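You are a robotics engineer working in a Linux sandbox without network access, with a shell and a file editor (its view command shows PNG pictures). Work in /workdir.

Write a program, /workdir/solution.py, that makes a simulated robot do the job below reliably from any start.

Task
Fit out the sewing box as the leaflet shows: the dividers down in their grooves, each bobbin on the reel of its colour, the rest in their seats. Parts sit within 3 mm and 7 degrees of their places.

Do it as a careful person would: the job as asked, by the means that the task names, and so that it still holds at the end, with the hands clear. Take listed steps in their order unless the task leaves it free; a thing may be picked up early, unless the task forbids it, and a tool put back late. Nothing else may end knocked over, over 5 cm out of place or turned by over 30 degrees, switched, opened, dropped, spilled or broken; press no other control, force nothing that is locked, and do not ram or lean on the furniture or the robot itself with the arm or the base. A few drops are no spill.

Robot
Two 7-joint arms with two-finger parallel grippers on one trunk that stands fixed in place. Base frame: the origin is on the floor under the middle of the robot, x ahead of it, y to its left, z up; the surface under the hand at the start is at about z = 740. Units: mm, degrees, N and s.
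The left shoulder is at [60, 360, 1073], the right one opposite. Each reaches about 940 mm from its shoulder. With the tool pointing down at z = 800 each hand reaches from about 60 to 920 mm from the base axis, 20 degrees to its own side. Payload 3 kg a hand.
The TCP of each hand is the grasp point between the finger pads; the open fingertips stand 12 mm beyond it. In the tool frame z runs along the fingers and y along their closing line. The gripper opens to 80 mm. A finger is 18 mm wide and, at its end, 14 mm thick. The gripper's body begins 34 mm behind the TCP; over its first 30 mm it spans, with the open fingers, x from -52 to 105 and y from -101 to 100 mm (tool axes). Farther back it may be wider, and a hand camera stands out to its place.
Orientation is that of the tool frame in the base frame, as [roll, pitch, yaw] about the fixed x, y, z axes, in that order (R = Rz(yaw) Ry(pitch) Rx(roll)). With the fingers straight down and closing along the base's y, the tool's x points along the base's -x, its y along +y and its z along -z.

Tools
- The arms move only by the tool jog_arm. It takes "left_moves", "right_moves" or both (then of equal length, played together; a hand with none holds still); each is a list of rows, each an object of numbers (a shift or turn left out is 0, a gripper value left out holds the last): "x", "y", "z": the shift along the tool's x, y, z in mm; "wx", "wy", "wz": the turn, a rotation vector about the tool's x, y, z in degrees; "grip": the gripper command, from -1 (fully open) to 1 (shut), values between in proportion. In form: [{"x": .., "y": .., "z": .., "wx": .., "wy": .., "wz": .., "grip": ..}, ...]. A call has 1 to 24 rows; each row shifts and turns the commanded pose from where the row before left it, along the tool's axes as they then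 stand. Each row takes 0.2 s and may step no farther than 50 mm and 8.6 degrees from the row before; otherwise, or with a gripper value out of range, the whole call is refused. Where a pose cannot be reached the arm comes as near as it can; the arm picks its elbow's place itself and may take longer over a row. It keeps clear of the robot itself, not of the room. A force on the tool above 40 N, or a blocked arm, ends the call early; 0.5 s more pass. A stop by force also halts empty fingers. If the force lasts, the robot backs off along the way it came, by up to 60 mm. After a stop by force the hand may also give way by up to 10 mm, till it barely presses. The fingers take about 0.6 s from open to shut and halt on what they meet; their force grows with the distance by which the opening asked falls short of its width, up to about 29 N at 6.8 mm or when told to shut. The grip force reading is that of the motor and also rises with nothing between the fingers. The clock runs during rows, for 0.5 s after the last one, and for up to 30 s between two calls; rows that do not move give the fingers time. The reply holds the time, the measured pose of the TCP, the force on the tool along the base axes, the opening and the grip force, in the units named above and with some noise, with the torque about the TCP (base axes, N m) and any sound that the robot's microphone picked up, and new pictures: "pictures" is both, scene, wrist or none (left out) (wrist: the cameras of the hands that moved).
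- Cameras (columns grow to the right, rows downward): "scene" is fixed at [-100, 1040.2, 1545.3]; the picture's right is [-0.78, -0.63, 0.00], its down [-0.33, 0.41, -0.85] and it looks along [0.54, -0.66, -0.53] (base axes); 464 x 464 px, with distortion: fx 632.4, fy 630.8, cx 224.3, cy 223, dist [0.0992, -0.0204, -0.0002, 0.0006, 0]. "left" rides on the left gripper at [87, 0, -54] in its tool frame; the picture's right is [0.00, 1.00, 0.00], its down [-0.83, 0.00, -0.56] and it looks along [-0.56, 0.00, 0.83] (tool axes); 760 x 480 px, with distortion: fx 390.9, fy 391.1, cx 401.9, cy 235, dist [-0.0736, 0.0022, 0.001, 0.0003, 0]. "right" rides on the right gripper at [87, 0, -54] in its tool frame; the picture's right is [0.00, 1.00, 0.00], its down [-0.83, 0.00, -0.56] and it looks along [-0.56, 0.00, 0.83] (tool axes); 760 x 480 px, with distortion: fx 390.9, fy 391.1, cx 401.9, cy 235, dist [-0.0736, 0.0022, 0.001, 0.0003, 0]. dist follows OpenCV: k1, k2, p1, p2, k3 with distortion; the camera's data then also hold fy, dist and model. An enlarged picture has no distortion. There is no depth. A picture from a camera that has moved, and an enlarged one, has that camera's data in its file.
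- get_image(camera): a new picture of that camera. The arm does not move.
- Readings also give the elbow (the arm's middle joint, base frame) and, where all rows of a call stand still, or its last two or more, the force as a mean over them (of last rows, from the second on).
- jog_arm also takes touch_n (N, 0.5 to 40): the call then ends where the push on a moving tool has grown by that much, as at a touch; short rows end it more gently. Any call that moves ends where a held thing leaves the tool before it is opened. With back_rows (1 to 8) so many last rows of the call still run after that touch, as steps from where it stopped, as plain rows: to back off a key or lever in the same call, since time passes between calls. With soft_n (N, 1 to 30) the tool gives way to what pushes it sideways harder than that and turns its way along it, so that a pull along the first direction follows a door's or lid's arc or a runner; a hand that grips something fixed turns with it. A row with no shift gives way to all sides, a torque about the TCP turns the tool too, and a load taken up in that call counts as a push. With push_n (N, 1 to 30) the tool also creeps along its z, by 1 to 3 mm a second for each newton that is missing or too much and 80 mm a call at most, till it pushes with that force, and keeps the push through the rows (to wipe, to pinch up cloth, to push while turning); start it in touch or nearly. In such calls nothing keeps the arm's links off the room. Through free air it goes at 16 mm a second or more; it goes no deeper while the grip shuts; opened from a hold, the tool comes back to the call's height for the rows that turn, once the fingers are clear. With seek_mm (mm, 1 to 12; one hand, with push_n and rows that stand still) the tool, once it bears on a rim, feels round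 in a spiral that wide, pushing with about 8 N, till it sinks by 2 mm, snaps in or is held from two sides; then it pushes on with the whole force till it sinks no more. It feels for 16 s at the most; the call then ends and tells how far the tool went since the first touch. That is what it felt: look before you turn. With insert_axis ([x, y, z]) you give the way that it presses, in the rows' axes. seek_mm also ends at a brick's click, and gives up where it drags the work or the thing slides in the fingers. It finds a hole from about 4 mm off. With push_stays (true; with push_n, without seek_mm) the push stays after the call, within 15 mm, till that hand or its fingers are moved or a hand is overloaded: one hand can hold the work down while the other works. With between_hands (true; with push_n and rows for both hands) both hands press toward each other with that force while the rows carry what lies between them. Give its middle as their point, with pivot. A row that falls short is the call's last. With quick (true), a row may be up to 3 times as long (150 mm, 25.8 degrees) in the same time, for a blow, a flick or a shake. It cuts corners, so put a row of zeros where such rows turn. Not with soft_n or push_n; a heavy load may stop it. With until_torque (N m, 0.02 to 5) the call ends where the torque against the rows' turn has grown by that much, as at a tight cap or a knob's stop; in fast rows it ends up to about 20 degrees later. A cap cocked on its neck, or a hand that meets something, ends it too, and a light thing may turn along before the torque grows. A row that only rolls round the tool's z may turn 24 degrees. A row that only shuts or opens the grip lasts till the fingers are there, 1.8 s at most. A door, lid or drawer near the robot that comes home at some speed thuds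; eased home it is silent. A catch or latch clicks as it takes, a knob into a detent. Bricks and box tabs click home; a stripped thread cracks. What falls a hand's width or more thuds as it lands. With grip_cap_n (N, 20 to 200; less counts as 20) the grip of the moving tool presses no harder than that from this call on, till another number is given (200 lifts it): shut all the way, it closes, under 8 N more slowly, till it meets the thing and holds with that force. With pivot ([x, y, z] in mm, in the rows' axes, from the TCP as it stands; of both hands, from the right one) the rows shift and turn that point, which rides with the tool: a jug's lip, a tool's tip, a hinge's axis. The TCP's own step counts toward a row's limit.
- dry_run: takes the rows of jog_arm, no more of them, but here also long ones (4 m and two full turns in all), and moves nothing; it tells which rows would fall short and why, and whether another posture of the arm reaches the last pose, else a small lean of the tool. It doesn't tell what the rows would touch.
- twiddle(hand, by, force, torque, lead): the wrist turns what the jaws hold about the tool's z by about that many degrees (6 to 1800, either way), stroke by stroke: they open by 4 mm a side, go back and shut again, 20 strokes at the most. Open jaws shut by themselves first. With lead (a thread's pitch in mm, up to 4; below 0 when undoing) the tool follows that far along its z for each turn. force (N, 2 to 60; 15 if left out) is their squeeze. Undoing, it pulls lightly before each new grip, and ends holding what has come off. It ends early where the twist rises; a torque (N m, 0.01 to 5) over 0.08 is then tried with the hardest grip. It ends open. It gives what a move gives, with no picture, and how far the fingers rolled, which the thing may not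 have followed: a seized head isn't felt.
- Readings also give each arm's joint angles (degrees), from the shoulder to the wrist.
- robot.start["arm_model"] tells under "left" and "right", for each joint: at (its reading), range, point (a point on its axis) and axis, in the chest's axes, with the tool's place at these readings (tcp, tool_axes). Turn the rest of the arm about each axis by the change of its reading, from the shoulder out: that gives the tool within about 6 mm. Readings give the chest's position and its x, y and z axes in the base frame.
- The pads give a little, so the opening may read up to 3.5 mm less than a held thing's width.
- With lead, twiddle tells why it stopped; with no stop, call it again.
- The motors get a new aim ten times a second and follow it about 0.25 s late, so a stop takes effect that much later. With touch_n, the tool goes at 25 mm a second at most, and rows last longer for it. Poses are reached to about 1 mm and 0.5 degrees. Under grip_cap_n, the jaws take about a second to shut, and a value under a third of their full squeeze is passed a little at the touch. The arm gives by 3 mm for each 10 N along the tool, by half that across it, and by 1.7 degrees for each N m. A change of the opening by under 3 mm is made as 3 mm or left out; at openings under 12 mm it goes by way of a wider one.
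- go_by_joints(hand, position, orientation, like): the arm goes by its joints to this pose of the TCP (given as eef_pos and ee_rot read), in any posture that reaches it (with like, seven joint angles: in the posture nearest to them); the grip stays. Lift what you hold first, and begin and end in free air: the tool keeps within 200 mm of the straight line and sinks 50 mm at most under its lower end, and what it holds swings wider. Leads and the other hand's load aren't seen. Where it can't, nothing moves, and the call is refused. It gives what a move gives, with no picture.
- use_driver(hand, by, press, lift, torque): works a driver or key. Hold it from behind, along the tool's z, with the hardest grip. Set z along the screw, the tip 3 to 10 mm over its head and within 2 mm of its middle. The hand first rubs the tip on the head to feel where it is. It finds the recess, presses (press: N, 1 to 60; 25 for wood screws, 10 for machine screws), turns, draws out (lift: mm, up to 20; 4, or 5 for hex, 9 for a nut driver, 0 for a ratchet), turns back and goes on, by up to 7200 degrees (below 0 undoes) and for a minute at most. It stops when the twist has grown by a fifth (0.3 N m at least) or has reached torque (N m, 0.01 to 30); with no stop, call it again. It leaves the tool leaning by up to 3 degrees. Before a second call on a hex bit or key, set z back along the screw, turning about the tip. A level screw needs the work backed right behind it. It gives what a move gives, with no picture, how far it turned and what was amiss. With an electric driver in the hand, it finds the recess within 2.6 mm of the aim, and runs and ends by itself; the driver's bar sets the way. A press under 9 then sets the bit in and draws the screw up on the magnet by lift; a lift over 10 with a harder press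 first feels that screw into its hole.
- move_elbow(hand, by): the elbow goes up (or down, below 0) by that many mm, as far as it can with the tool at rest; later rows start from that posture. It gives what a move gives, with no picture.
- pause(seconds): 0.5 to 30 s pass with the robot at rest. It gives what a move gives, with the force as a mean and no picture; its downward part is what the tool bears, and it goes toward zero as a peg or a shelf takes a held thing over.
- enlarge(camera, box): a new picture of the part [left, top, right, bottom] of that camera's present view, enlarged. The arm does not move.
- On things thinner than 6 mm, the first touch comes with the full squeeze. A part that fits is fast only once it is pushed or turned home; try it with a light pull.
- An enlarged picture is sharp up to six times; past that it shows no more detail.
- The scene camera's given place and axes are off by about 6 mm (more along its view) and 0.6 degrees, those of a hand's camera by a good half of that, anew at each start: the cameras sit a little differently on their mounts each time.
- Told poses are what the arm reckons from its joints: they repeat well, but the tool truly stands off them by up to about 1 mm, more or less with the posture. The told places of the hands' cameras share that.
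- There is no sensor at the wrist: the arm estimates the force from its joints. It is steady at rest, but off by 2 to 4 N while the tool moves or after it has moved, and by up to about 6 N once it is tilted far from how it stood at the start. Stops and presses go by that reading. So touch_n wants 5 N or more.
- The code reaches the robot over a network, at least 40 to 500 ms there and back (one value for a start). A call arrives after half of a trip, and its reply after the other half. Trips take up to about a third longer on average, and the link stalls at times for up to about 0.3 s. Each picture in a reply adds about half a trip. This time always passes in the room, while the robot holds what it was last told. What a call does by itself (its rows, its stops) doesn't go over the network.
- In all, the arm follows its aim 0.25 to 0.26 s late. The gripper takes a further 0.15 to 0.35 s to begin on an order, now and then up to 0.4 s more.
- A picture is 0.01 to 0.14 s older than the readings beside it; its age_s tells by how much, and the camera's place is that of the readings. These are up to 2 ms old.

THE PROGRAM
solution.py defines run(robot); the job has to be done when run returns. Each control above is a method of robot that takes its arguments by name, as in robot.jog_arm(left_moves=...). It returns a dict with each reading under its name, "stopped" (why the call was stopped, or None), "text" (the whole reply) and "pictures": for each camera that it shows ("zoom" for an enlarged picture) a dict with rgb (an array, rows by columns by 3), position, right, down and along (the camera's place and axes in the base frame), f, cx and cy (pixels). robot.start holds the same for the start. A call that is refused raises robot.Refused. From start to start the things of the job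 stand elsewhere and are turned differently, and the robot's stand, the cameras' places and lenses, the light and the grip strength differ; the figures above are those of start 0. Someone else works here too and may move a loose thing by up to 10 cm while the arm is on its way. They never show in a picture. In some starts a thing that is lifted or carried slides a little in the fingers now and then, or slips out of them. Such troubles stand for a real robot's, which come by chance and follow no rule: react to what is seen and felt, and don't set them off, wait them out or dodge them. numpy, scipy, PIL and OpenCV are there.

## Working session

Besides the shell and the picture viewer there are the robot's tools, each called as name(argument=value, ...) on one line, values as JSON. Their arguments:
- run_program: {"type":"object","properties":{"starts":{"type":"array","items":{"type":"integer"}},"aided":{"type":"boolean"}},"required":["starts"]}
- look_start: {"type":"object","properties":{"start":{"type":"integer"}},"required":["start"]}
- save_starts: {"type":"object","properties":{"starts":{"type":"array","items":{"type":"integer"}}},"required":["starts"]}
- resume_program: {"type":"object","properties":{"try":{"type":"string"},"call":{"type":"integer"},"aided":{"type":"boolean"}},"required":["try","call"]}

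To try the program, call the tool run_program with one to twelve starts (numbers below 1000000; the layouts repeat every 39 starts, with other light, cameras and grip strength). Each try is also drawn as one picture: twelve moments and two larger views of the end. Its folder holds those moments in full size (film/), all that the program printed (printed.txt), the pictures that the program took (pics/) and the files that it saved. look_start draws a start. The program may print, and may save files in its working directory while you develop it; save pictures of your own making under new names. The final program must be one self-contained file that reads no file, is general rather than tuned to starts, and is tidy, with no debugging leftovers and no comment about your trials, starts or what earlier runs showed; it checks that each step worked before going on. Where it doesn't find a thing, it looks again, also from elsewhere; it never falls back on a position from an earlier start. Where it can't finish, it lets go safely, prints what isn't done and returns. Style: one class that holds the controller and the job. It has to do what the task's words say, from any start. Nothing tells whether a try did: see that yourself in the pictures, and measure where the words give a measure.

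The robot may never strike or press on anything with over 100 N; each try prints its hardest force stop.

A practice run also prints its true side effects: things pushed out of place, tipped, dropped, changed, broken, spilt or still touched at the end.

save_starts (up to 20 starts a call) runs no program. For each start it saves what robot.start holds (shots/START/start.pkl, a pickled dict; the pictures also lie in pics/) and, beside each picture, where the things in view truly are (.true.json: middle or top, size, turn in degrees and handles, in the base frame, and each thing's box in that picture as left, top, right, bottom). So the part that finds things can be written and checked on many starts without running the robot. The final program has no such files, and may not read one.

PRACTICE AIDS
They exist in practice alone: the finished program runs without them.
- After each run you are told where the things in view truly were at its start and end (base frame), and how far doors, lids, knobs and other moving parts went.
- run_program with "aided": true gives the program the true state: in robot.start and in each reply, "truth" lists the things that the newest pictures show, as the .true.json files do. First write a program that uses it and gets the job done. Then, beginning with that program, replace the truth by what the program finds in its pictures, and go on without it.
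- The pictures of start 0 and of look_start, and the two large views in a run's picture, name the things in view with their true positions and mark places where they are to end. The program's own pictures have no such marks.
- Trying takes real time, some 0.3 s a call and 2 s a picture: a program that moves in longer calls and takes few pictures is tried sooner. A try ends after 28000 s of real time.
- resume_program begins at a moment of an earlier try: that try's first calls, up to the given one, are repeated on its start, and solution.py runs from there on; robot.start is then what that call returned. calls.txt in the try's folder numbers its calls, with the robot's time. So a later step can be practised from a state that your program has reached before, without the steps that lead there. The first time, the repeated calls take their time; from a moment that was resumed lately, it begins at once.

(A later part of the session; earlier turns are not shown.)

```bash
cd /workdir && cat src/c_move.py
```

```text
    # ---------------------------------------------------------------- moving

    def measured(self, hand):
        """The hand's pose as read, with its yaw counted on from the aim."""
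        tool = Rotation.from_euler("xyz", self.read[hand + "_ee_rot"], degrees=True).as_matrix()
        angles = self.angles(tool @ DOWN)
        angles[0] += 360 * round((self.aim[hand][3] - angles[0]) / 360)
        return np.r_[self.read[hand + "_eef_pos"], angles]

    def load(self, hand):
        """The hold on a part, if it is this hand's."""
        return self.held if self.held and self.held.hand == hand else None

    def held_frame(self):
        return self.tool(self.measured(self.held.hand)) @ self.held.grasp

    @staticmethod
    def raised(pose, by):
        return pose + np.r_[0, 0, by, 0, 0, 0]

    @staticmethod
    def between(start, end, pace=45):
        """The poses after the start on a straight way to the end, one for each row."""
        change = end - start
        count = max(np.linalg.norm(change[:3]) / pace, np.abs(change[3:]).sum() / 8.4)
        return list(np.linspace(start, end, int(count) + 2)[1:])

    def jog(self, hand, poses, opening=None, look=False, pressing=False, **options):
        """Run through the poses. Returns whether the hand got to the last one."""
        while poses:
            batch, poses = poses[:24], poses[24:]
            rows = []
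            for start, end in zip([self.aim[hand]] + batch, batch):
                step = np.linalg.inv(self.tool(start)) @ self.tool(end)
                turn = Rotation.from_matrix(step[:3, :3]).as_rotvec(degrees=True)
                rows.append(dict(zip(("x", "y", "z", "wx", "wy", "wz"), np.r_[step[:3, 3], turn].tolist())))
            if opening is not None:
                rows[0]["grip"] = float(np.clip(1 - opening / 40, -1, 1))
            if look and not poses:
                options["pictures"] = "wrist"
            self.read.update(self.robot.jog_arm(**{hand + "_moves": rows}, **options))
            self.aim[hand] = batch[-1]
            error = self.measured(hand) - self.aim[hand]
            arrived = not self.read["stopped"] and np.abs(error).max() < 8
            if not (arrived and pressing):
                self.aim[hand] = self.aim[hand] + error * (0.25 if arrived and np.abs(error).max() < 1.5 else 1)
            if self.load(hand) and self.read[hand + "_width"] < max(self.held.width - 7, 0.6):
                self.held.part.frame = self.frame(np.r_[self.aim[hand][:2], TABLE - 50])
                self.held = None
                raise RuntimeError("it slipped out of the fingers")
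            if not arrived:
                return False
        return True

    def go(self, hand, *legs, **options):
        """Go through free air, with a short halt after each leg: a pose or a list of poses."""
        poses = [self.aim[hand]]
        for leg in legs:
            for pose in np.atleast_2d(leg):
                poses += self.between(poses[-1], pose)
            poses.append(poses[-1])
        if not self.jog(hand, poses[1:], **options):
            self.mishaps[hand].append(poses[-1])
            raise RuntimeError(f"the {hand} hand did not get through: {self.read['stopped'] or 'it fell short'}")

    def feel(self, hand, pose, pace, force):
        """Go toward the pose until the hand meets something. Returns whether it did."""
        return not self.jog(hand, self.between(self.aim[hand], pose, pace), touch_n=force)

    def travel(self, hand, goal, **options):
        """Rise, cross over everything and come down at the goal; an idle hand waits aside."""
        other = "left" if hand == "right" else "right"
        in_the_way = not self.load(other) and np.abs(self.aim[other] - PARK[other]).max() > 20
        if in_the_way and np.any(goal != PARK[hand]):
            self.travel(other, np.array(PARK[other], float))
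        start = self.aim[hand]
        legs = []
        if np.linalg.norm((goal - start)[:2]) > 15 or np.abs(goal - start)[3:].max() > 6:
            load = self.load(hand)
            hanging = 12
            if load:
                lowest = min(self.carry(self.tool(pose) @ load.grasp, load.part.hull)[:, 2].min() - pose[2]
                             for pose in (start, goal))
                hanging = max(hanging, (3 if load.part.round else 10) - lowest)
            obstacles = self.obstacles(load and load.part)
            for z in TABLE + PIN_TOP + hanging + np.arange(12, 300, 20):
                ends = [self.raised(pose, max(z - pose[2], 0)) for pose in (start, goal)]
                legs = [ends[0], [self.drawn_in(hand, pose) for pose in self.between(*ends, 35)] + ends[1:]]
                if all(self.clearance(pose, 80, obstacles) > 12 for pose in legs[1]):
                    break
        self.go(hand, *legs, goal, **options)

    def untwist(self):
        """Bring an arm that has worked itself into an odd posture back to a plain one, aside."""
        for hand in SHOULDER:
            if abs(self.read[hand + "_joint angles"][2]) > 60:
                with suppress(RuntimeError):
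                    self.travel(hand, np.array(PARK[hand], float))
                high = self.raised(self.aim[hand], PARK[hand][2] - self.aim[hand][2])
                self.jog(hand, self.between(self.aim[hand], high))
                self.read.update(self.robot.go_by_joints(
                    hand=hand, position=PARK[hand][:3], orientation=(180, 0, 180),
                    like=self.robot.start[hand + "_joint angles"]))
                self.aim[hand] = np.array(PARK[hand], float)
                self.aim[hand] = self.measured(hand)

    def level_pose(self, hand, pose):
        """The nearest pose in easy reach that has the fingers straight down."""
        return self.drawn_in(hand, pose * (1, 1, 1, 1, 0, 0))

    def drawn_in(self, hand, pose):
        """The pose, moved toward the shoulder until it is in easy reach."""
        inward = (SHOULDER[hand] - pose[:3]) * [1, 1, 0]
        while self.spare_reach(hand, pose) < 12:
            pose = pose + np.r_[3 * inward / np.linalg.norm(inward), 0, 0, 0]
        return pose

    def look(self, hand, pose, **options):
        self.travel(hand, pose, look=True, **options)
        return self.make_view(hand, self.read["pictures"][hand])

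    def look_at(self, hand, target, distance, slant=25, turn=0):
        """A view of the target from the shoulder's side, more slanted where the reach is short."""
        yaw = self.heading(target - SHOULDER[hand]) + turn
        ahead = np.degrees(np.arccos(self.mount[hand][2, 2]))
        for slant in (slant, slant + 10, slant + 20):
            pose = self.view_pose(hand, target, distance, yaw, ahead - slant)
            if self.spare_reach(hand, pose) > -60:
                break
        pose = self.drawn_in(hand, pose)
        obstacles = self.obstacles()
        while self.clearance(pose, 80, obstacles) < 25 and pose[2] < TABLE + 400:
            pose = self.raised(pose, 20)
        return self.look(hand, pose, opening=None if self.load(hand) else 80)

    def view_pose(self, hand, target, distance, yaw, pitch):
        """The pose that has the target so far straight ahead of the hand's camera."""
        pose = np.array([0, 0, 0, yaw, pitch, 0], float)
        pose[:3] = target - self.carry(self.tool(pose) @ self.mount[hand], UP * distance)
        return pose

    def grip(self, hand, opening):
        self.jog(hand, [self.aim[hand]], opening=opening, pressing=True)
        return self.read[hand + "_width"]

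    # ---------------------------------------------------------------- planning

    def wrist(self, hand, pose):
        """Where the centre of the arm's wrist is at the pose."""
        along = self.tool(pose)[:3, 2]
        arm = pose[:3] - 207 * along - SHOULDER[hand]
        across = arm - along * (arm @ along)
        return SHOULDER[hand] + arm - 88 * across / np.linalg.norm(across)

    def spare_reach(self, hand, pose):
        return LONGEST_STRETCH - np.linalg.norm(self.wrist(hand, pose) - SHOULDER[hand])

    def yaws(self, hand, point, step, along=None):
        """The yaws that the wrist can turn to at the point, in steps from the box's direction
        or from another."""
        first = self.heading((self.box if along is None else along)[:, 0])
        low, high = self.heading(point - SHOULDER[hand]) + TWIST[hand]
        return first + step * np.arange(np.ceil((low - first) / step), (high - first) / step)

    def obstacles(self, without=None, near=None):
        """Points on all that the hand has to keep clear of."""
        clouds = [self.clutter]
        clouds += [self.carry(part.frame, part.hull) for part in self.parts
                   if part.frame is not None and part is not without]
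        if self.box is not None:
            fittings = [self.ring(x, y, radius - less, top)
                        for x, y, radius, top in HOLDERS.values() for less in (0, 3)]
            fittings += [self.ring(x, PIN_Y, PIN_RADIUS, PIN_TOP - z, 6)
                         for x in PIN_X.values() for z in range(0, 50, 12)]
            for half, z in product((BOX_OUTER, BOX_INNER), (BOX_TOP, 26, 14)):
                corners = np.c_[np.array([(1, 1), (-1, 1), (-1, -1), (1, -1)]) * half, np.full(4, z)]
                fittings += map(np.linspace, corners, np.roll(corners, 1, 0), (40, 70, 40, 70))
            clouds.append(self.carry(self.box, np.vstack(fittings)))
        cloud = np.vstack(clouds)
        return cloud if near is None else cloud[np.linalg.norm(cloud[:, :2] - near[:2], axis=1) < 320]

    def clearance(self, pose, opening, obstacles):
        """The least gap between the hand and the obstacles or the table; below 0 they overlap.
        With two openings, all counts that the fingers sweep between them."""
        tool = self.tool(pose)
        x, y, z = ((obstacles - pose[:3]) @ tool[:3, :3]).T
        fingers = np.add(FINGER_BLOCKS, [0, 0, np.min(opening) / 2, np.max(opening) / 2, 0])
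        x0, x1, y0, y1, bottom = np.vstack([HAND_BLOCKS, fingers]).T[..., None]
        inner = np.where(y0, y0, -y1)
        out = np.array([np.maximum(x0 - x, x - x1), np.maximum(inner - abs(y), abs(y) - y1), z - bottom])
        gaps = np.linalg.norm(np.maximum(out, 0), axis=0) + np.minimum(out.max(axis=0), 0)
        rise = tool[2, :3]
        lowest = pose[2] + np.minimum(x0 * rise[0], x1 * rise[0]) - y1 * abs(rise[1]) + bottom * rise[2]
        return min(gaps.min(initial=99), 3 * (lowest.min() - TABLE))

    def leeway(self, hand, pose, opening, obstacles):
        """The hand's clearance at the pose. It counts for less where the arm can barely reach
        the pose and rise from it, where the wrist comes near something or the arm near the
        trunk, and where something has gone wrong for this hand before."""
        spare = min(self.spare_reach(hand, pose), self.spare_reach(hand, self.raised(pose, 90)))
        if spare <= 0:
            return -np.inf
        wrist = self.wrist(hand, pose)
        wrist_room = np.linalg.norm(obstacles - wrist, axis=1).min(initial=wrist[2] - TABLE)
        trunk_room = np.linalg.norm(np.linspace(SHOULDER[hand], pose[:3], 20)[:, :2], axis=1).min()
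        mishaps = sum(1 if abs(pose[3] - other[3]) < 25 else 0.4 for other in self.mishaps[hand]
                      if np.linalg.norm((pose - other)[:2]) < 30)
        return min(self.clearance(pose, opening, obstacles), 1 + spare / 3, (wrist_room - 65) / 10,
                   (trunk_room - 220) / 5, 2 / mishaps if mishaps else np.inf)

    def pose_for(self, part, grasp, target, yaw):
        """The pose near the yaw that brings the part, lying in the tool as the grasp says, to
        the target. A round part may be turned any way about its axis, a divider end for end."""
        if part.round:
            axis = DOWN @ grasp[:3, 2]
            angles = np.r_[yaw, np.degrees([-np.arcsin(axis[0]), np.arctan2(axis[1], axis[2])])]
            return np.r_[target[:3, 3] - self.carry(self.tool(np.r_[0, 0, 0, angles]), grasp[:3, 3]), angles]
        wanted = self.tool(np.array([0, 0, 0, yaw, 0, 0]))
        tool = max((target @ self.frame(0, (flip, 0, 0)) @ np.linalg.inv(grasp) for flip in (0, 180)),
                   key=lambda tool: np.sum(tool[:3, :3] * wanted[:3, :3] * [1, 1, 9]))
        own, pitch, _ = self.angles(tool[:3, :3] @ DOWN)
        return np.r_[tool[:3, 3], own + 360 * round((yaw - own) / 360), pitch, 0]

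    def plan(self, hand, part, grasp, target, opening, enough, step=5):
        """The best pose in reach for the part at the target, and its clearance."""
        obstacles = self.obstacles(part, near=target[:3, 3])
        outward = self.heading(target[:3, 3] - SHOULDER[hand])
        best = (-np.inf, -np.inf, None)
        for yaw in self.yaws(hand, target[:3, 3], *((step,) if part.round else (180, target))):
            pose = self.pose_for(part, grasp, target, yaw)
            gap = self.leeway(hand, pose, opening, obstacles)
            merit = min(gap, enough) - abs(yaw - outward) / 200
            if merit > best[0] and abs(pose[3] - yaw) < 45:
                best = (merit, gap, pose)
        return best[1:]

    @staticmethod
    def headroom(pitch):
        """How high over the ground the TCP has to stay for the fingertips to keep off it."""
        return 2.5 + FINGERTIP * np.cos(np.radians(pitch)) + 9 * abs(np.sin(np.radians(pitch)))

    def plain_grasp(self, part, pitch=0):
        """The grasp from above on a part that stands; a short divider is held off its middle."""
        lift = max(part.hold, self.headroom(pitch))
        aside = 5 * (pitch > 40) if part.round else 0 if part.long else -20
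        return np.linalg.inv(self.tool(np.array([aside, 0, lift, 0, pitch, 0])))

    def end_grasp(self, part):
        """The grasp by its edges on the end of a divider that lies flat."""
        along = min(part.length / 2 - 11, 95)
        return np.linalg.inv(self.tool(np.array([along, -11, DIVIDER_HEIGHT / 2, 0, 0, 90])))

    def opening_for(self, part, grasp):
        if part.round:
            return 14 + part.width + 2 * abs(grasp[1, 3])
        return 14 + np.ptp(self.carry(grasp, part.hull)[:, 1])

    def plan_standing(self, part):
        """The hand, pose and grasp for a part that stands: upright if it can be, and by a hand
        that can also seat it if there is one. Where the hand has no room right over a round
        part, it stays to one side, and one finger sweeps the part in."""
        best = (-np.inf, None)
        ways = product((0, 1, -1), (0, 10, 20, 30, 38, 46)) if part.round else [(0, 0)]
        for (side, pitch), hand in product(ways, SHOULDER):
            cost = pitch / 10 + 4 * abs(side) + np.linalg.norm(part.frame[:3, 3] - SHOULDER[hand]) / 2000
            if 5 - cost <= best[0]:
                continue
            centred = self.plain_grasp(part, pitch)
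            grasp = self.frame((0, side * (64 - part.width) / 2, 0)) @ centred
            openings = (0 if side else part.width, self.opening_for(part, grasp))
            gap, pose = self.plan(hand, part, grasp, part.frame, openings, 7, 10)
            if gap > 0 and min(gap, 5) - cost > best[0]:
                direct = self.plan(hand, part, centred, self.box @ part.seat, part.width + 5, 4, 10)[0] > 0.5
                merit = min(gap, 5) - cost - 1.5 * (not direct)
                if merit > best[0] and (direct or part.round):
                    best = (merit, (hand, pose, grasp))
        return best[1]

    def plan_flat(self, part, frame):
        """The right hand's hold on the end of a divider that lies flat on the table."""
        gap, pose = self.plan("right", part, self.end_grasp(part), frame, DIVIDER_HEIGHT + 14, 7)
        return ("right", pose, self.end_grasp(part)) if gap > 0 else None

    def plan_passing(self, part):
        """The left hand's hold on a divider that the right hand holds up."""
        return "left", self.pose_for(part, self.plain_grasp(part), part.frame, 0), self.plain_grasp(part)

    def round_rescues(self, part, hand):
        """Poses that lift a fallen round part, each with its cost and the width between the pads,
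        before and after they shut. Those by its sides cost least from which it can be stood up
        at once; then come those by its ends, and last those aslant, where the pads turn it."""
        hull, height = self.carry(part.frame, part.hull), 2 * part.middle[2]
        frames = [part.frame] + [self.turned(part, part.frame, (180, 0, 0))] * part.either_way
        for frame, yaw in product(frames, self.yaws(hand, part.frame[:3, 3], 10)):
            level = self.frame(0, (yaw, 0, 0))[:3, :3]
            ahead, aside, up = frame[:3, 2] @ level
            sidewise, endwise = abs(aside) < 0.35, abs(aside) > 0.93
            width = max(np.ptp(hull @ level[:, 1]), part.width * sidewise)
            if width > 68 or not sidewise and frame is not part.frame:
                continue
            shut = width - 2 if sidewise or endwise else min(height, part.width) - 2
            anchor = self.carry(frame, UP * max(height / 2, min(part.hold, height - 9) * sidewise))
            axis = self.carry(frame, np.arange(1, height)[:, None] * UP)
            pads = 3 + part.width / 2 if endwise else 8
            for pitch, forward, back in product(range(-40, 41, 10), (0, 6, -6, 11, -11), (0, 8, 13, 18)):
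                axes = self.frame(0, (yaw, pitch, 0))[:3, :3]
                point = anchor + axes @ (forward, 0, back)
                point[2] = max(point[2], hull[:, 2].min() + self.headroom(pitch), hull[:, 2].max() - 26)
                on_pads = ((axis - point) @ axes)[:, ::2] + (0, 2)
                within = np.linalg.norm(on_pads, 2 if endwise else np.inf, axis=1) < pads
                if within.sum() > 1 and (endwise or abs(forward) < 8):
                    righted = pitch + np.degrees(np.arctan2(-ahead, up)) + 360 * (up < -0.9 and ahead > 0)
                    awkward = 4 * abs(aside) + abs(righted - np.clip(righted, -20, 55)) / 14
                    cost = (awkward if sidewise else 7 if endwise else 11) + abs(pitch) / 30
                    yield cost + (abs(forward) + back) / 7, np.r_[point, yaw, pitch, 0], width, shut

    def divider_rescues(self, part, hand):
        """Poses that lift a fallen divider, by its faces or its edges, with cost and widths."""
        frame, middle = part.frame, self.carry(part.frame, part.middle)
        for yaw, along in product(self.yaws(hand, middle, 180, frame),
                                  np.arange(15 - part.length / 2, part.length / 2 - 14, 8)):
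            sense = np.sign(np.cos(np.radians(yaw - self.heading(frame[:, 0]))))
            angles = yaw, -sense * np.degrees(np.arcsin(frame[2, 0])), 0
            axes = self.frame(0, angles)[:3, :3]
            across, rise = np.abs(frame[:3, 2] @ axes[:, 1:]) * DIVIDER_HEIGHT / 2
            point = middle + along * frame[:3, 0]
            if across > 7.5:
                tip = np.maximum(point + (11 - rise) * axes[:, 2], (0, -np.inf, TABLE + 13))
                yield abs(along) / 50 + rise / 4, np.r_[tip, angles], 2 * across + 2, 2 * across
            for higher in (0, 6) * bool(rise > 7.5):
                tip = point + (rise - 2 + higher) * axes[:, 2]
                yield abs(along) / 50 + (across + higher) / 4, np.r_[tip, angles], 2 * across + 4, part.width

    def best_option(self, part, options, shifts):
        """Of options (cost, hand, pose, opening), the one that has most room for its cost, at
        the pose shifted in each of these ways; the first millimetres of room are worth most.
        Returns hand, pose and opening, or None."""
        def worth(gap):
            return min(3 * gap, gap + 3, 8)

        obstacles = self.obstacles(part, near=part.frame[:3, 3] if part.round else None)
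        close = obstacles[np.linalg.norm((obstacles - self.carry(part.frame, part.middle))[:, :2], axis=1) < 40]
        best = (-np.inf, None)
        for cost, hand, pose, opening in sorted(options, key=lambda option: option[0]):
            needed = max(worth(-0.4), best[0] + cost)
            if needed >= worth(np.inf):
                break
            poses = [pose + np.r_[shift, 0, 0, 0] for shift in shifts]
            if all(worth(self.clearance(shifted, opening, close)) > needed for shifted in poses):
                room = worth(min(self.leeway(hand, shifted, opening, obstacles) for shifted in poses))
                if room > needed:
                    best = (room - cost, (hand, pose, np.max(opening)))
        return best[1]

    def plan_rescue(self, part):
        """The hand, pose and opening of the best hold on a fallen part, or None."""
        rescues = self.round_rescues if part.round else self.divider_rescues
        options = []
        for hand in SHOULDER:
            for cost, pose, width, shut in rescues(part, hand):
                cost += np.linalg.norm(pose[:3] - SHOULDER[hand]) / 2000
                options += [(cost + (12 - slack) / 3, hand, pose, (shut, width + slack)) for slack in (12, 5)]
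        return self.best_option(part, options, np.arange(1, 40, 5)[:, None] * UP)

    def presses(self, part, hand):
        """Options that set the shut fingertips, or one of the open hand, on top of the part."""
        points = self.carry(part.frame, part.hull - part.middle) - part.frame[:3, 3]
        middle = self.carry(part.frame, part.middle)
        offsets = np.vstack([self.ring(0, 0, radius, 0, 8) for radius in (2, 7, 13)])
        for yaw, pitch in product(self.yaws(hand, middle, 15), (0, 20, -20)):
            axes = self.frame(0, (yaw, pitch, 0))[:3, :3]
            for offset, side in product(offsets, (0, 1, -1)):
                local = (points - offset) @ axes
                under = local[np.all(np.abs(local[:, :2]) < (7, 5 if side else 12), axis=1), 2]
                if len(under) > 3:
                    tip = middle + offset + axes @ (0, 47 * side, under.max() + FINGERTIP)
                    cost = np.linalg.norm(offset) / 4 + abs(pitch) / 20 + abs(side) + abs(yaw) / 400
                    yield cost, hand, np.r_[tip, yaw, pitch, 0], 80 * abs(side)

    def plan_drag(self, part):
        """The hand, pose, opening and shift with which fingertips slide a part into the open, or None."""
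        obstacles = self.obstacles(part)
        points = self.carry(part.frame, part.hull)
        nearest = KDTree(obstacles[obstacles[:, 2] > points[:, 2].min() + 3, :2])

        def room(shift):
            gaps = [nearest.query((points + share * shift)[:, :2])[0] for share in np.linspace(0.1, 1, 10)]
            return np.mean(np.minimum(np.min(gaps, axis=1), 30)) - 50 * np.mean(np.less(gaps, 3))

        options = [option for hand in SHOULDER for option in self.presses(part, hand)]
        shifts = np.vstack([self.ring(0, 0, distance, 0, 24) for distance in (12, 25, 45)])
        for shift in sorted(shifts, key=room)[:-9:-1]:
            if plan := self.best_option(part, options, (shift - UP, shift / 2 - UP, -UP)):
                return *plan, shift
        return None

    def resting_leans(self):
        """The hand's pitch and roll in which to let go of the held part on the table, each with
        its cost: a round part upright, a divider flat or else so that it falls flat."""
        part, grasp = self.held.part, self.held.grasp
        if not part.round:
            return [(0, (np.degrees(np.arctan(grasp[2, 0] / grasp[0, 0])), 0 if self.held.width > 12 else 22))]
        axis = DOWN @ grasp[:3, 2]
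        upright = np.degrees(np.arctan2(-axis[0], axis[2])) * (abs(axis[1]) < 0.7)
        goals = upright + np.arange(-360, 361, 180 if part.either_way else 360)
        return [(0.375 * abs(goal - pitch), (pitch, 0)) for goal in goals if -120 <= goal <= 240
                for pitch in np.clip(goal, -20, (72, 64, 56, 48))]

    def resting_pose(self, spot, yaw):
        """The pose of this yaw that leaves the held part on the spot, best leaned and least dropped."""
        options = []
        for cost, lean in self.resting_leans():
            points = self.carry(self.tool(np.r_[0, 0, 0, yaw, lean]) @ self.held.grasp, self.held.part.hull)
            pose = np.r_[spot - np.r_[points.mean(axis=0)[:2], points[:, 2].min()], yaw, lean]
            drop = max(0, 0.5 - self.over_table(pose))
            options.append((cost + drop, self.raised(pose, drop)))
        return min(options, key=lambda option: option[0])[1]

    def over_table(self, pose):
        """How far the hand that holds the part could sink from the pose before it meets the table."""
        return self.clearance(pose, self.held.width + 8, np.zeros((0, 3))) / 3

    def plan_rest(self):
        """The pose in which to let go of the held part on a bare spot, and its frame then."""
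        part, hand, grasp = self.held.part, self.held.hand, self.held.grasp
        obstacles = self.obstacles(part)
        nearest = KDTree(obstacles[:, :2])
        cells = self.map_cells(TABLE)[::8, ::8][self.room[::8, ::8] > 45]
        cells = cells[nearest.query(cells[:, :2])[0] > 50]
        cells = cells[np.linalg.norm((cells - SHOULDER[hand])[:, :2], axis=1) > 300]
        detour = np.linalg.norm(cells - self.aim[hand][:3], axis=1)
        detour += 0.5 * np.linalg.norm(cells - self.box[:3, 3], axis=1)
        takers = ("left",) if part.round else ("left", "right")
        for cell in cells[np.argsort(detour)]:
            if any(self.spare_reach(taker, np.r_[cell + 15 * UP, 0, 0, 0]) < 40 for taker in takers):
                continue
            for yaw in sorted(self.yaws(hand, cell, 15), key=lambda yaw: abs(yaw - self.aim[hand][3])):
                pose = self.resting_pose(cell, yaw)
                frame, outward = self.tool(pose) @ grasp, (cell - SHOULDER[hand])[:2]
                points = self.carry(frame, part.hull)[:, :2]
                if (self.tool(pose)[:2, 2] @ outward < 0.6 * np.linalg.norm(outward)
                        and self.on_map(self.room, points).min() > 15
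                        and nearest.query(points)[0].min() > 22
                        and self.leeway(hand, self.raised(pose, 2), self.held.width + 10, obstacles) > 5
                        and (part.round or self.held.width < 12 or self.plan_flat(part, frame))):
                    return pose, frame
        raise RuntimeError("there is no room to set it down")
```

```bash
cd /workdir && cat src/d_job.py
```

```text
    # ---------------------------------------------------------------- looking around

    def overview(self, shift=0):
        """Views from both hands that cover the table."""
        spots = {"left": ((490, 150, 20), (530, 450, 20), (780, 450, 30), (780, 150, 30)),
                 "right": ((520, -280, 20), (490, -40, 20), (780, -40, 30), (780, -280, 30))}
        views = []
        for hand in spots:
            for x, y, slant in spots[hand]:
                target = np.array([x - shift, y + shift, TABLE])
                views.append(self.look(hand, self.view_pose(hand, target, 420, 0, 34 - slant), opening=80))
        return views

    def look_round(self, spot, distance, hand=None, slant=25):
        """Views of the spot from three sides, by the nearer hand if none is given."""
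        hand = hand or min(SHOULDER, key=lambda hand: np.linalg.norm(SHOULDER[hand] - spot))
        turns = (70, 0, -70) if hand == "left" else (-70, 0, 70)
        return [self.look_at(hand, np.r_[spot[:2], TABLE + 10], distance, slant, turn) for turn in turns]

    def survey(self):
        """Find the box, learn from it how the cameras sit, and then find all parts."""
        for shift in (0, 50, -50):
            views = self.overview(shift)
            self.box = self.find_box(views)
            if self.box is not None:
                break
        else:
            raise RuntimeError("the box was not found")
        self.map_table(views)
        for hand, turns in (("right", (-50, 50, 0)), ("left", (0, 85, -90))):
            close = [self.look_at(hand, self.box[:3, 3], 310, 30, turn) for turn in turns]
            self.find_pads(close)
            self.box, _ = self.align(close, self.box_edges, self.box, (10, 10, 0.3, 0, 0, 3), (12, 8, 5, 3, 2),
                                     calibrate=True)
        self.map_table(views)
        self.find_parts(views)
        if any(part.frame is None for part in self.parts):
            self.find_parts(views + self.overview(-30))
        for part in self.parts:
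            part.known = part.frame is not None
        self.map_rack(views)

    def find_parts(self, views):
        """Find all parts as they stand on the table, the big ones first."""
        self.find_dividers([part for part in self.parts if not part.round], views)
        for part in sorted(self.parts, key=lambda part: -part.middle[2]):
            if part.round:
                agreement, frame = self.find_round(part, self.cleared_for(part, views))
                part.frame = frame if agreement > 0.9 else None

    def search(self, part, views):
        """The part's frame in whatever stance the views show it, or None. What looks alike
        either way up counts as upright."""
        if not part.round:
            likeness, frame = self.find_fallen_divider(part, views)
            return frame if likeness > 0.45 else None
        views = self.cleared_for(part, views)
        agreement, frame = self.find_round(part, views)
        if agreement < 1.55:
            fallen = self.find_fallen_round(part, views)
            if fallen[0] > agreement + 0.1:
                agreement, frame = fallen
        if agreement < 0.9:
            return None
        bias = 1 if part.either_way else 0.008
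        return max((frame, self.turned(part, frame, (180, 0, 0))),
                   key=lambda frame: self.likeness(part, frame, views) + bias * frame[2, 2])

    def close_in(self, part, spot, slant):
        """Look round the spot, and then from near by round where the part shows, until it is
        found where it was expected. Returns its frame, or None."""
        for look in range(4):
            distance = 340 if look == 0 else 250 if part.round else 300
            frame = self.search(part, self.look_round(spot, distance, slant=slant if look else 25))
            if frame is None:
                break
            expected, spot = spot, self.carry(frame, part.middle)
            if look and np.linalg.norm((spot - expected)[:2]) < 70:
                return frame
        return None

    def find_again(self, part, attempt):
        """Seek the part at its last place and, failing that, all over the box and the table; the
        views change from one attempt to the next. Returns whether it turns out to sit in its place."""
        self.find_box_again("left")
        last, seat, slant = part.frame, self.box @ part.seat, (25, 12, 35)[attempt % 3]
        frame = None if last is None else self.close_in(part, self.carry(last, part.middle), slant)
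        if frame is None:
            views = self.look_round(self.box[:3, 3], 290, slant=12) + self.overview(20 * (attempt % 3))
            frame = self.search(part, views)
            frame = None if frame is None else self.close_in(part, self.carry(frame, part.middle), slant)
        if frame is None or np.linalg.norm((frame - seat)[:3, 3]) < 8:
            if self.sits(part, self.look_round(seat[:3, 3], 290)):
                return True
        if frame is None:
            raise RuntimeError("it was not found")
        part.frame = frame
        return False

    def pinpoint(self, part, view):
        """The part's frame from a close view."""
        frame, edges_of = part.frame, self.part_edges(part)
        if part.round:
            views = self.cleared_for(part, [view])
            likeness, frame = self.climb(part, frame, views, (3, 3, 0, 0, 0, 0))
            frame, met = self.align(views, edges_of, frame, (2, 2, 0, 0, 0, 0), (4, 2))
            if likeness > 0.45 and met > (0.6 if part.either_way else 0.4):
                return frame
        else:
            axes = self.frame(0, (self.heading(frame[:, 0]), 0, 0))[:3, :3]
            for aside, turn in product((0, 7, -7), (0, 4, -4)):
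                start = self.nudged(frame, np.r_[0, aside, 0, 0, 0, turn], axes)
                fitted, met = self.align([view], edges_of, start, (5, 3, 0, 0, 0, 2), (12, 8, 4, 2), axes)
                if met > 0.65:
                    return fitted
        raise RuntimeError("it is not where it was")

    def check_box(self, views, frame=None):
        """Measure the box's place anew, starting from the frame or from where it was."""
        spread = (1, 1, 0, 0, 0, 0.3) if frame is None else (3, 3, 0, 0, 0, 1)
        frame, met = self.align(views, self.box_edges, self.box if frame is None else frame, spread, (8, 4, 2))
        if met > 0.25:
            self.box = frame
            for part in self.parts:
                if part.done:
                    part.frame = self.box @ part.seat
        return met > 0.25

    def find_box_again(self, hand):
        """Look round the box and find it afresh, for it may have been pushed."""
        views = self.look_round(self.box[:3, 3], 360, hand)
        frame = self.find_box(views)
        if frame is not None and frame[:3, 0] @ self.box[:3, 0] < 0:
            frame = frame @ self.frame(0, (180, 0, 0))
        if not self.check_box(views, frame):
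            raise RuntimeError("the box is not where it was")

    def check_held(self, view):
        """Measure how the held part lies in the tool."""
        part, frame = self.held.part, view.tool @ self.held.grasp
        if part.round:
            fitted, met = self.align([view], self.part_edges(part), frame, (1, 0.5, 0.5, 0.3, 0.5, 0), (6, 4, 2),
                                     view.tool[:3, :3])
            frame = fitted if met > 0.4 else frame
        else:
            frame = self.slide_to_marks(part, view, frame)
        self.held.grasp = np.linalg.inv(view.tool) @ frame

    def sits(self, part, views):
        """Whether the views show the part's outline and colours in its place."""
        seat, views = self.box @ part.seat, self.cleared_for(part, views) if part.steel else views
        frame, met = self.align(views, self.part_edges(part), seat, (1, 1, 0, 0, 0, 0), (4, 2))
        return met + self.likeness(part, frame, views) > 0.7 and np.linalg.norm(frame - seat) < 2.5

    def in_box(self, part, frame):
        return np.all(np.abs(self.carry(np.linalg.inv(self.box) @ frame, part.middle)[:2]) < BOX_OUTER)

    def on_top(self, part):
        """The seated parts that rest on this one."""
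        return [other for other in self.parts if other.done and other.seat[2, 3] > part.seat[2, 3]
                and np.allclose(other.seat[:2, 3], part.seat[:2, 3])]

    def inspect(self):
        """Look the box over once more; what isn't seen in its place gets a closer look. A bobbin
        in its place shows that the reel under it is in place, too."""
        views = self.look_round(self.box[:3, 3], 340, "left")
        self.check_box(views)
        for part in self.parts[::-1]:
            if part.done and not self.on_top(part) and not self.sits(part, views):
                part.done = self.sits(part, self.look_round(part.frame[:3, 3], 290, "left"))

    # ---------------------------------------------------------------- handling

    def pick(self, part, planner):
        """Take the part after a close look, in the way that the planner gives. As something may
        hide it from there, every third try goes by where it has just been found again."""
        for _ in range(3):
            plan = planner(part)
            if plan is None:
                raise RuntimeError("no hand can get at it")
            hand, pose, grasp = plan
            opening = self.opening_for(part, grasp)
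            if part.tries % 3 == 0 and not self.held:
                break
            if part.round:
                view = self.look(hand, self.raised(pose, max(60, part.hold + 15)), opening=opening)
            else:
                back = np.r_[self.carry(self.tool(pose), (part.length / 2 - 60, 0, -120)), pose[3:]]
                view = self.look(hand, self.drawn_in(hand, back), opening=60)
            before, part.frame = part.frame, self.pinpoint(part, view)
            if np.linalg.norm(part.frame - before) < 4:
                break
        self.take(part, hand, self.pose_for(part, grasp, part.frame, pose[3]), opening)

    def take(self, part, hand, pose, opening, short=3):
        """Come down to the pose, shut the fingers on the part and lift it. If the other hand
        holds the part, that hand lets go and draws back. The way down may end so much short."""
        above = self.raised(pose, 45)
        self.travel(hand, above, opening=opening)
        near = self.raised(pose, 5)
        if not self.jog(hand, self.between(above, near, 5) + self.between(near, pose, 1.3) + [pose], touch_n=8):
            self.feel(hand, pose, 1.3, 12)
        if self.measured(hand)[2] > pose[2] + short:
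            raise RuntimeError("the fingers met something on the way down")
        width = self.grip(hand, 0)
        grasp = self.squared(part, np.linalg.inv(self.tool(self.measured(hand))) @ part.frame, width)
        if self.read["stopped"] or width < 0.6 or not -7 < width - np.ptp(self.carry(grasp, part.hull)[:, 1]) < 2:
            raise RuntimeError("the fingers did not get hold of it")
        giver, part.tries = self.held, 0
        self.held = SimpleNamespace(part=part, hand=hand, grasp=grasp, width=width, upright=False)
        if giver:
            self.grip(giver.hand, giver.width + 16)
            start = self.aim[giver.hand]
            self.go(giver.hand, np.r_[self.carry(self.tool(start), -120 * UP), start[3:]])
        self.go(hand, above)

    def squared(self, part, grasp, width):
        """The grasp after the pads have centred the part and turned it square to them. Which way
        a slanting part has turned shows in the width."""
        axis = grasp[:3, 2 if part.round or width > 12 else 1]
        nearer_height = abs(width + 2 - 2 * part.middle[2]) < abs(width + 2 - part.width)
        sidewise = part.round and abs(axis[1]) < (0.35 if nearer_height else 0.93)
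        square = axis * ((1, 0, 1) if sidewise else (0, 1, 0))
        turn = Rotation.align_vectors([square], [axis])[0].as_rotvec(degrees=True)
        grasp = self.nudged(grasp, np.r_[0, 0, 0, turn], pivot=np.linalg.inv(grasp)[:3, 3])
        grasp[1, 3] -= self.carry(grasp, part.middle)[1]
        return grasp

    def release(self, frame):
        """Let go of the held part where the frame is."""
        held, self.held = self.held, None
        held.part.frame = frame
        self.grip(held.hand, max(held.width + 7, 12))

    def set_down(self):
        """Put the held part on a bare spot of the table. The hand leans only above that spot."""
        part, hand = self.held.part, self.held.hand
        pose, frame = self.plan_rest()
        above = self.raised(pose, 110)
        self.travel(hand, self.level_pose(hand, above))
        self.go(hand, above, self.raised(pose, 25))
        self.feel(hand, self.raised(pose, max(-8, 1.5 - self.over_table(pose))), 1.5, 7)
        part.known = part.round and self.held.upright
        self.release(self.frame(np.r_[self.carry(frame, part.middle)[:2], TABLE]) if part.round else frame)
        self.go(hand, above, self.level_pose(hand, above))

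    def drag(self, hand, pose, opening, shift):
        """Press lightly on a part at the pose and slide it by the shift."""
        self.travel(hand, self.raised(pose, 30), opening=opening)
        self.feel(hand, self.raised(pose, -4), 1.5, 7)
        if self.aim[hand][2] > pose[2] + 5:
            raise RuntimeError("the fingers met something on the way down")
        self.jog(hand, [self.raised(self.aim[hand], -2)], pressing=True)
        self.feel(hand, self.aim[hand] + np.r_[shift, 0, 0, 0], 4, 15)
        self.go(hand, self.raised(self.measured(hand), 50))

    def take_out(self, part):
        """Lift a round part off its seat, after what rests on it, and stand it on the table."""
        for upper in self.on_top(part):
            self.take_out(upper)
        opening = part.width + 7
        for pitch, hand in product((0, 15, 30), SHOULDER):
            gap, pose = self.plan(hand, part, self.plain_grasp(part, pitch), part.frame, (part.width, opening), 4)
            if gap > 0:
                part.done = False
                self.take(part, hand, pose, opening)
                self.held.upright = True
                self.set_down()
                return
        raise RuntimeError(f"the {part.name} is in the way")

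    def loosen(self, part):
        """Slide a part that no hand can take toward the open. Where that can't be done or hasn't
        helped, the nearest seated part has to make room for a while."""
        def distance(other):
            return np.linalg.norm((other.frame[:3, 3] - self.carry(part.frame, part.middle))[:2])

        near = [other for other in self.parts if other.done and other.round and distance(other) < 60]
        hemmed_in = near and self.in_box(part, part.frame)
        part.tries, part.drags = 0, part.drags + 1
        if (part.drags < 3 or not hemmed_in) and (plan := self.plan_drag(part)):
            self.drag(*plan)
        elif hemmed_in:
            part.drags = 0
            self.take_out(min(near, key=distance))
        else:
            raise RuntimeError("no hand can get at it")

    def pass_over(self, part):
        """Take a flat divider with the right hand, turn it upright and give it to the left."""
        self.pick(part, lambda part: self.plan_flat(part, part.frame))
        place = (self.frame(HANDOVER) @ np.linalg.inv(self.held.grasp))[:3, 3]
        self.travel("right", np.r_[place, 0, 0, 0])
        self.go("right", np.r_[place, 0, 0, 90])
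        part.frame = self.held_frame()
        self.pick(part, self.plan_passing)

    def fetch(self, part):
        """Get the part into a hand as it is to go into the box. A fallen part may first have to
        be righted, or laid where it can be taken; then no hand holds it yet."""
        middle = self.carry(part.frame, part.middle)
        flat = not part.round and middle[2] < TABLE + 5.5
        if flat:
            along = part.frame[:3, 0] * np.sign(np.cross(part.frame[:3, 0], part.frame[:3, 2])[2])
            lying = self.frame(np.r_[middle[:2], TABLE + 2], (self.heading(along), 0, -90))
            part.frame = lying @ self.frame(-part.middle)
        part.tries += 1
        standing = self.tilt(part.frame) < 6 and part.tries < 7 if part.round else self.tilt(part.frame) < 25
        if standing and self.plan_standing(part):
            self.pick(part, self.plan_standing)
            self.held.upright = True
        elif flat and self.plan_flat(part, part.frame):
            self.pass_over(part)
            self.held.upright = True
        elif part.tries < 3 and (plan := self.plan_rescue(part)):
            self.take(part, *plan, short=6)
        else:
            self.loosen(part)

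    def square_up(self):
        """Stand the held divider on the box's rim. That turns it level between the fingers and
        tells how low it hangs; if it has slid up or down, the fingers take hold anew."""
        part, hand = self.held.part, self.held.hand
        self.held.grasp[:3, :3] = np.rint(self.held.grasp[:3, :3])
        self.held.grasp[:, 3] = self.plain_grasp(part)[:, 3]
        options = []
        for side in (1, -1):
            across = side * np.abs(part.seat[:2, 1]) * np.add(BOX_OUTER, BOX_INNER) / 2
            rim = self.box @ self.frame(np.r_[across, BOX_TOP], self.angles(part.seat))
            gap, pose = self.plan(hand, part, self.held.grasp, rim, 12, 4)
            if gap > 0:
                options.append((min(gap, 8) - np.linalg.norm((pose - self.aim[hand])[:3]) / 500, pose))
        if not options:
            return
        pose = max(options, key=lambda option: option[0])[1]
        self.travel(hand, self.raised(pose, 30))
        if not self.feel(hand, self.raised(pose, -16), 2, 12):
            raise RuntimeError("it did not come to stand on the rim")
        if abs(self.measured(hand)[2] - pose[2]) > 2:
            held, self.held = self.held, None
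            self.grip(hand, 12)
            self.jog(hand, [pose, pose])
            self.held = held
            self.grip(hand, 0)
        self.held.grasp[2, 3] += self.measured(hand)[2] - pose[2]

    def line_up(self, pose, tolerance):
        """Go to the pose, and try again until the arm comes to rest near enough to it."""
        part, hand = self.held.part, self.held.hand
        lever = 0 if part.round else part.length / 2
        self.travel(hand, pose)
        for _ in range(6):
            error = self.measured(hand) - pose
            if np.linalg.norm(error[:2]) + lever * abs(np.radians(error[3])) < tolerance:
                break
            self.go(hand, self.raised(pose, 4), pose)

    def insert(self, depth):
        """Lower the held part from above its seat. Returns how high over it the part stops."""
        part, hand = self.held.part, self.held.hand
        mouth = self.aim[hand]
        if part.round:
            entered, near, beyond = (self.raised(mouth, -by) for by in (min(9, depth - 3), depth - 3, depth + 4))
            poses = self.between(mouth, entered, 1.5) + self.between(entered, near, 5)
            poses += self.between(near, beyond, 1.5)
            if not self.jog(hand, poses, touch_n=7) and beyond[2] + 5.5 < self.aim[hand][2] < entered[2] + 1:
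                self.feel(hand, beyond, 1.5, 10)
        else:
            self.work_in(hand, mouth)
            self.feel(hand, self.raised(mouth, -depth - 4), 2, 8)
        return (self.held_frame() - self.box @ part.seat)[2, 3]

    def work_in(self, hand, mouth):
        """Lower a divider with a small circling motion that sweeps a little lengthwise, so that
        each end finds its groove."""
        along, across = self.tool(mouth)[:3, :2].T
        poses = [self.raised(mouth, -2)]
        for row, share in enumerate(np.linspace(0, 1, 43)):
            angle, size = np.radians(60 * row), min(0.5 + 2 * share, 1, 3.5 - 3 * share)
            ahead = 0.6 * size * np.cos(angle) + 1.6 * np.sin(2 * np.pi * share)
            shift = ahead * along + 1.2 * size * np.sin(angle) * across
            poses.append(self.raised(mouth, -3 - 4.5 * share) + np.r_[shift, 0, 0, 0])
        self.jog(hand, poses + [self.raised(mouth, -8)], pressing=True)

    def press_home(self, part, hand):
        """Press on a divider with the shut fingertips. Returns whether it is right down."""
        pose = self.aim[hand].copy()
        pose[2] = part.frame[2, 3] + DIVIDER_HEIGHT + FINGERTIP
        self.go(hand, self.raised(pose, 15))
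        self.grip(hand, 0)
        self.feel(hand, self.raised(pose, -8), 1.5, 12)
        return self.measured(hand)[2] < pose[2] + 2

    def seat(self):
        """Bring the held part into its seat. Returns False if this hold will not do. A part that
        is well on its way in counts as in, for pulling it out again could lift the box."""
        part, hand = self.held.part, self.held.hand
        depth = part.entry - part.seat[2, 3] + 3
        if not part.round:
            self.look_over_seat(depth + 42)
        for attempt in range(2 if part.round else 5):
            if attempt % 2:
                self.find_box_again(hand)
            if not part.round:
                self.square_up()
            yaw = self.look_over_seat(depth + (11 if part.round else 42))
            if yaw is None:
                return False
            self.line_up(self.raised(self.pose_for(part, self.held.grasp, self.box @ part.seat, yaw), depth), 0.8)
            if abs(self.insert(depth)) < 0.4 * (depth - 3):
                return True
        return False

    def look_over_seat(self, height):
        """Hold the part so high over its seat, and measure it and the box from there. Returns
        the yaw in which it can go in, or None."""
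        part, hand = self.held.part, self.held.hand
        gap, pose = self.plan(hand, part, self.held.grasp, self.box @ part.seat, (part.width, part.width + 5), 4)
        if gap < 0:
            return None
        view = self.look(hand, self.raised(pose, height))
        self.check_held(view)
        if not self.check_box([view]):
            self.find_box_again(hand)
        return pose[3]

    def leave(self):
        """Let go of the part in its seat. Returns whether it is felt and seen to sit there."""
        part, hand = self.held.part, self.held.hand
        above = self.raised(self.aim[hand], 60)
        self.release(self.box @ part.seat)
        down = part.round or self.press_home(part, hand)
        view = self.look(hand, above, opening=None if part.round else 20)
        return down and (self.sits(part, [view]) or self.sits(part, self.look_round(part.frame[:3, 3], 290, hand)))

    # ---------------------------------------------------------------- the job

    def fit(self, part):
        """Work at one part until it is seen to sit in its place. Returns whether it does. Parts
        that were taken out to get at it go back in before it."""
        earlier = self.parts[:[other.name for other in self.parts].index(part.name)]
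        for attempt in range(24):
            try:
                if not self.held:
                    self.untwist()
                    if not part.known and self.find_again(part, attempt):
                        return True
                    part.known = False
                    if not self.in_box(part, part.frame) and not self.fit_all(earlier):
                        return False
                    self.fetch(part)
                if self.held and self.held.upright and all(other.done for other in earlier) and self.seat():
                    if self.leave():
                        return True
                elif self.held:
                    self.set_down()
            except self.troubles as trouble:
                print(f"{part.name}: {trouble}")
                self.back_off()
        return False

    def fit_all(self, parts):
        """Fit in their order those of the parts that are not in yet. Returns whether all are."""
        for part in parts:
            part.done = part.done or self.fit(part)
            if not part.done:
                return False
            part.frame = self.box @ part.seat
        return True

    def back_off(self):
        """Rise from wherever a hand has been stopped; empty fingers open a little first."""
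        for hand in SHOULDER:
            with suppress(*self.troubles):
                if self.aim[hand][2] < TABLE + 140:
                    self.mishaps[hand].append(self.aim[hand])
                    if not self.load(hand):
                        self.grip(hand, max(self.read[hand + "_width"] + 6, 12))
                    self.jog(hand, self.between(self.aim[hand], self.raised(self.aim[hand], 70), 20))
                if self.aim[hand][4] > 48:
                    self.jog(hand, self.between(self.aim[hand], self.level_pose(hand, self.aim[hand])))

    def let_go(self):
        """Give up a part that is still held: on a bare spot, or else lowered until it touches."""
        for _ in range(2):
            if self.held:
                with suppress(*self.troubles):
                    self.set_down()
                self.back_off()
        if self.held:
            hand = self.held.hand
            with suppress(*self.troubles):
                self.feel(hand, self.raised(self.aim[hand], TABLE + FINGERTIP - self.aim[hand][2]), 3, 7)
                self.release(self.held_frame())
            self.back_off()

    def run(self):
        try:
            self.survey()
            self.fit_all(self.parts)
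            self.let_go()
            self.inspect()
        except self.troubles as trouble:
            print(trouble)
            self.back_off()
        missing = [part.name for part in self.parts if not part.done]
        print("Not done: " + ", ".join(missing) if missing else "The box is fitted out.")


def run(robot):
    SewingBoxJob(robot).run()
```

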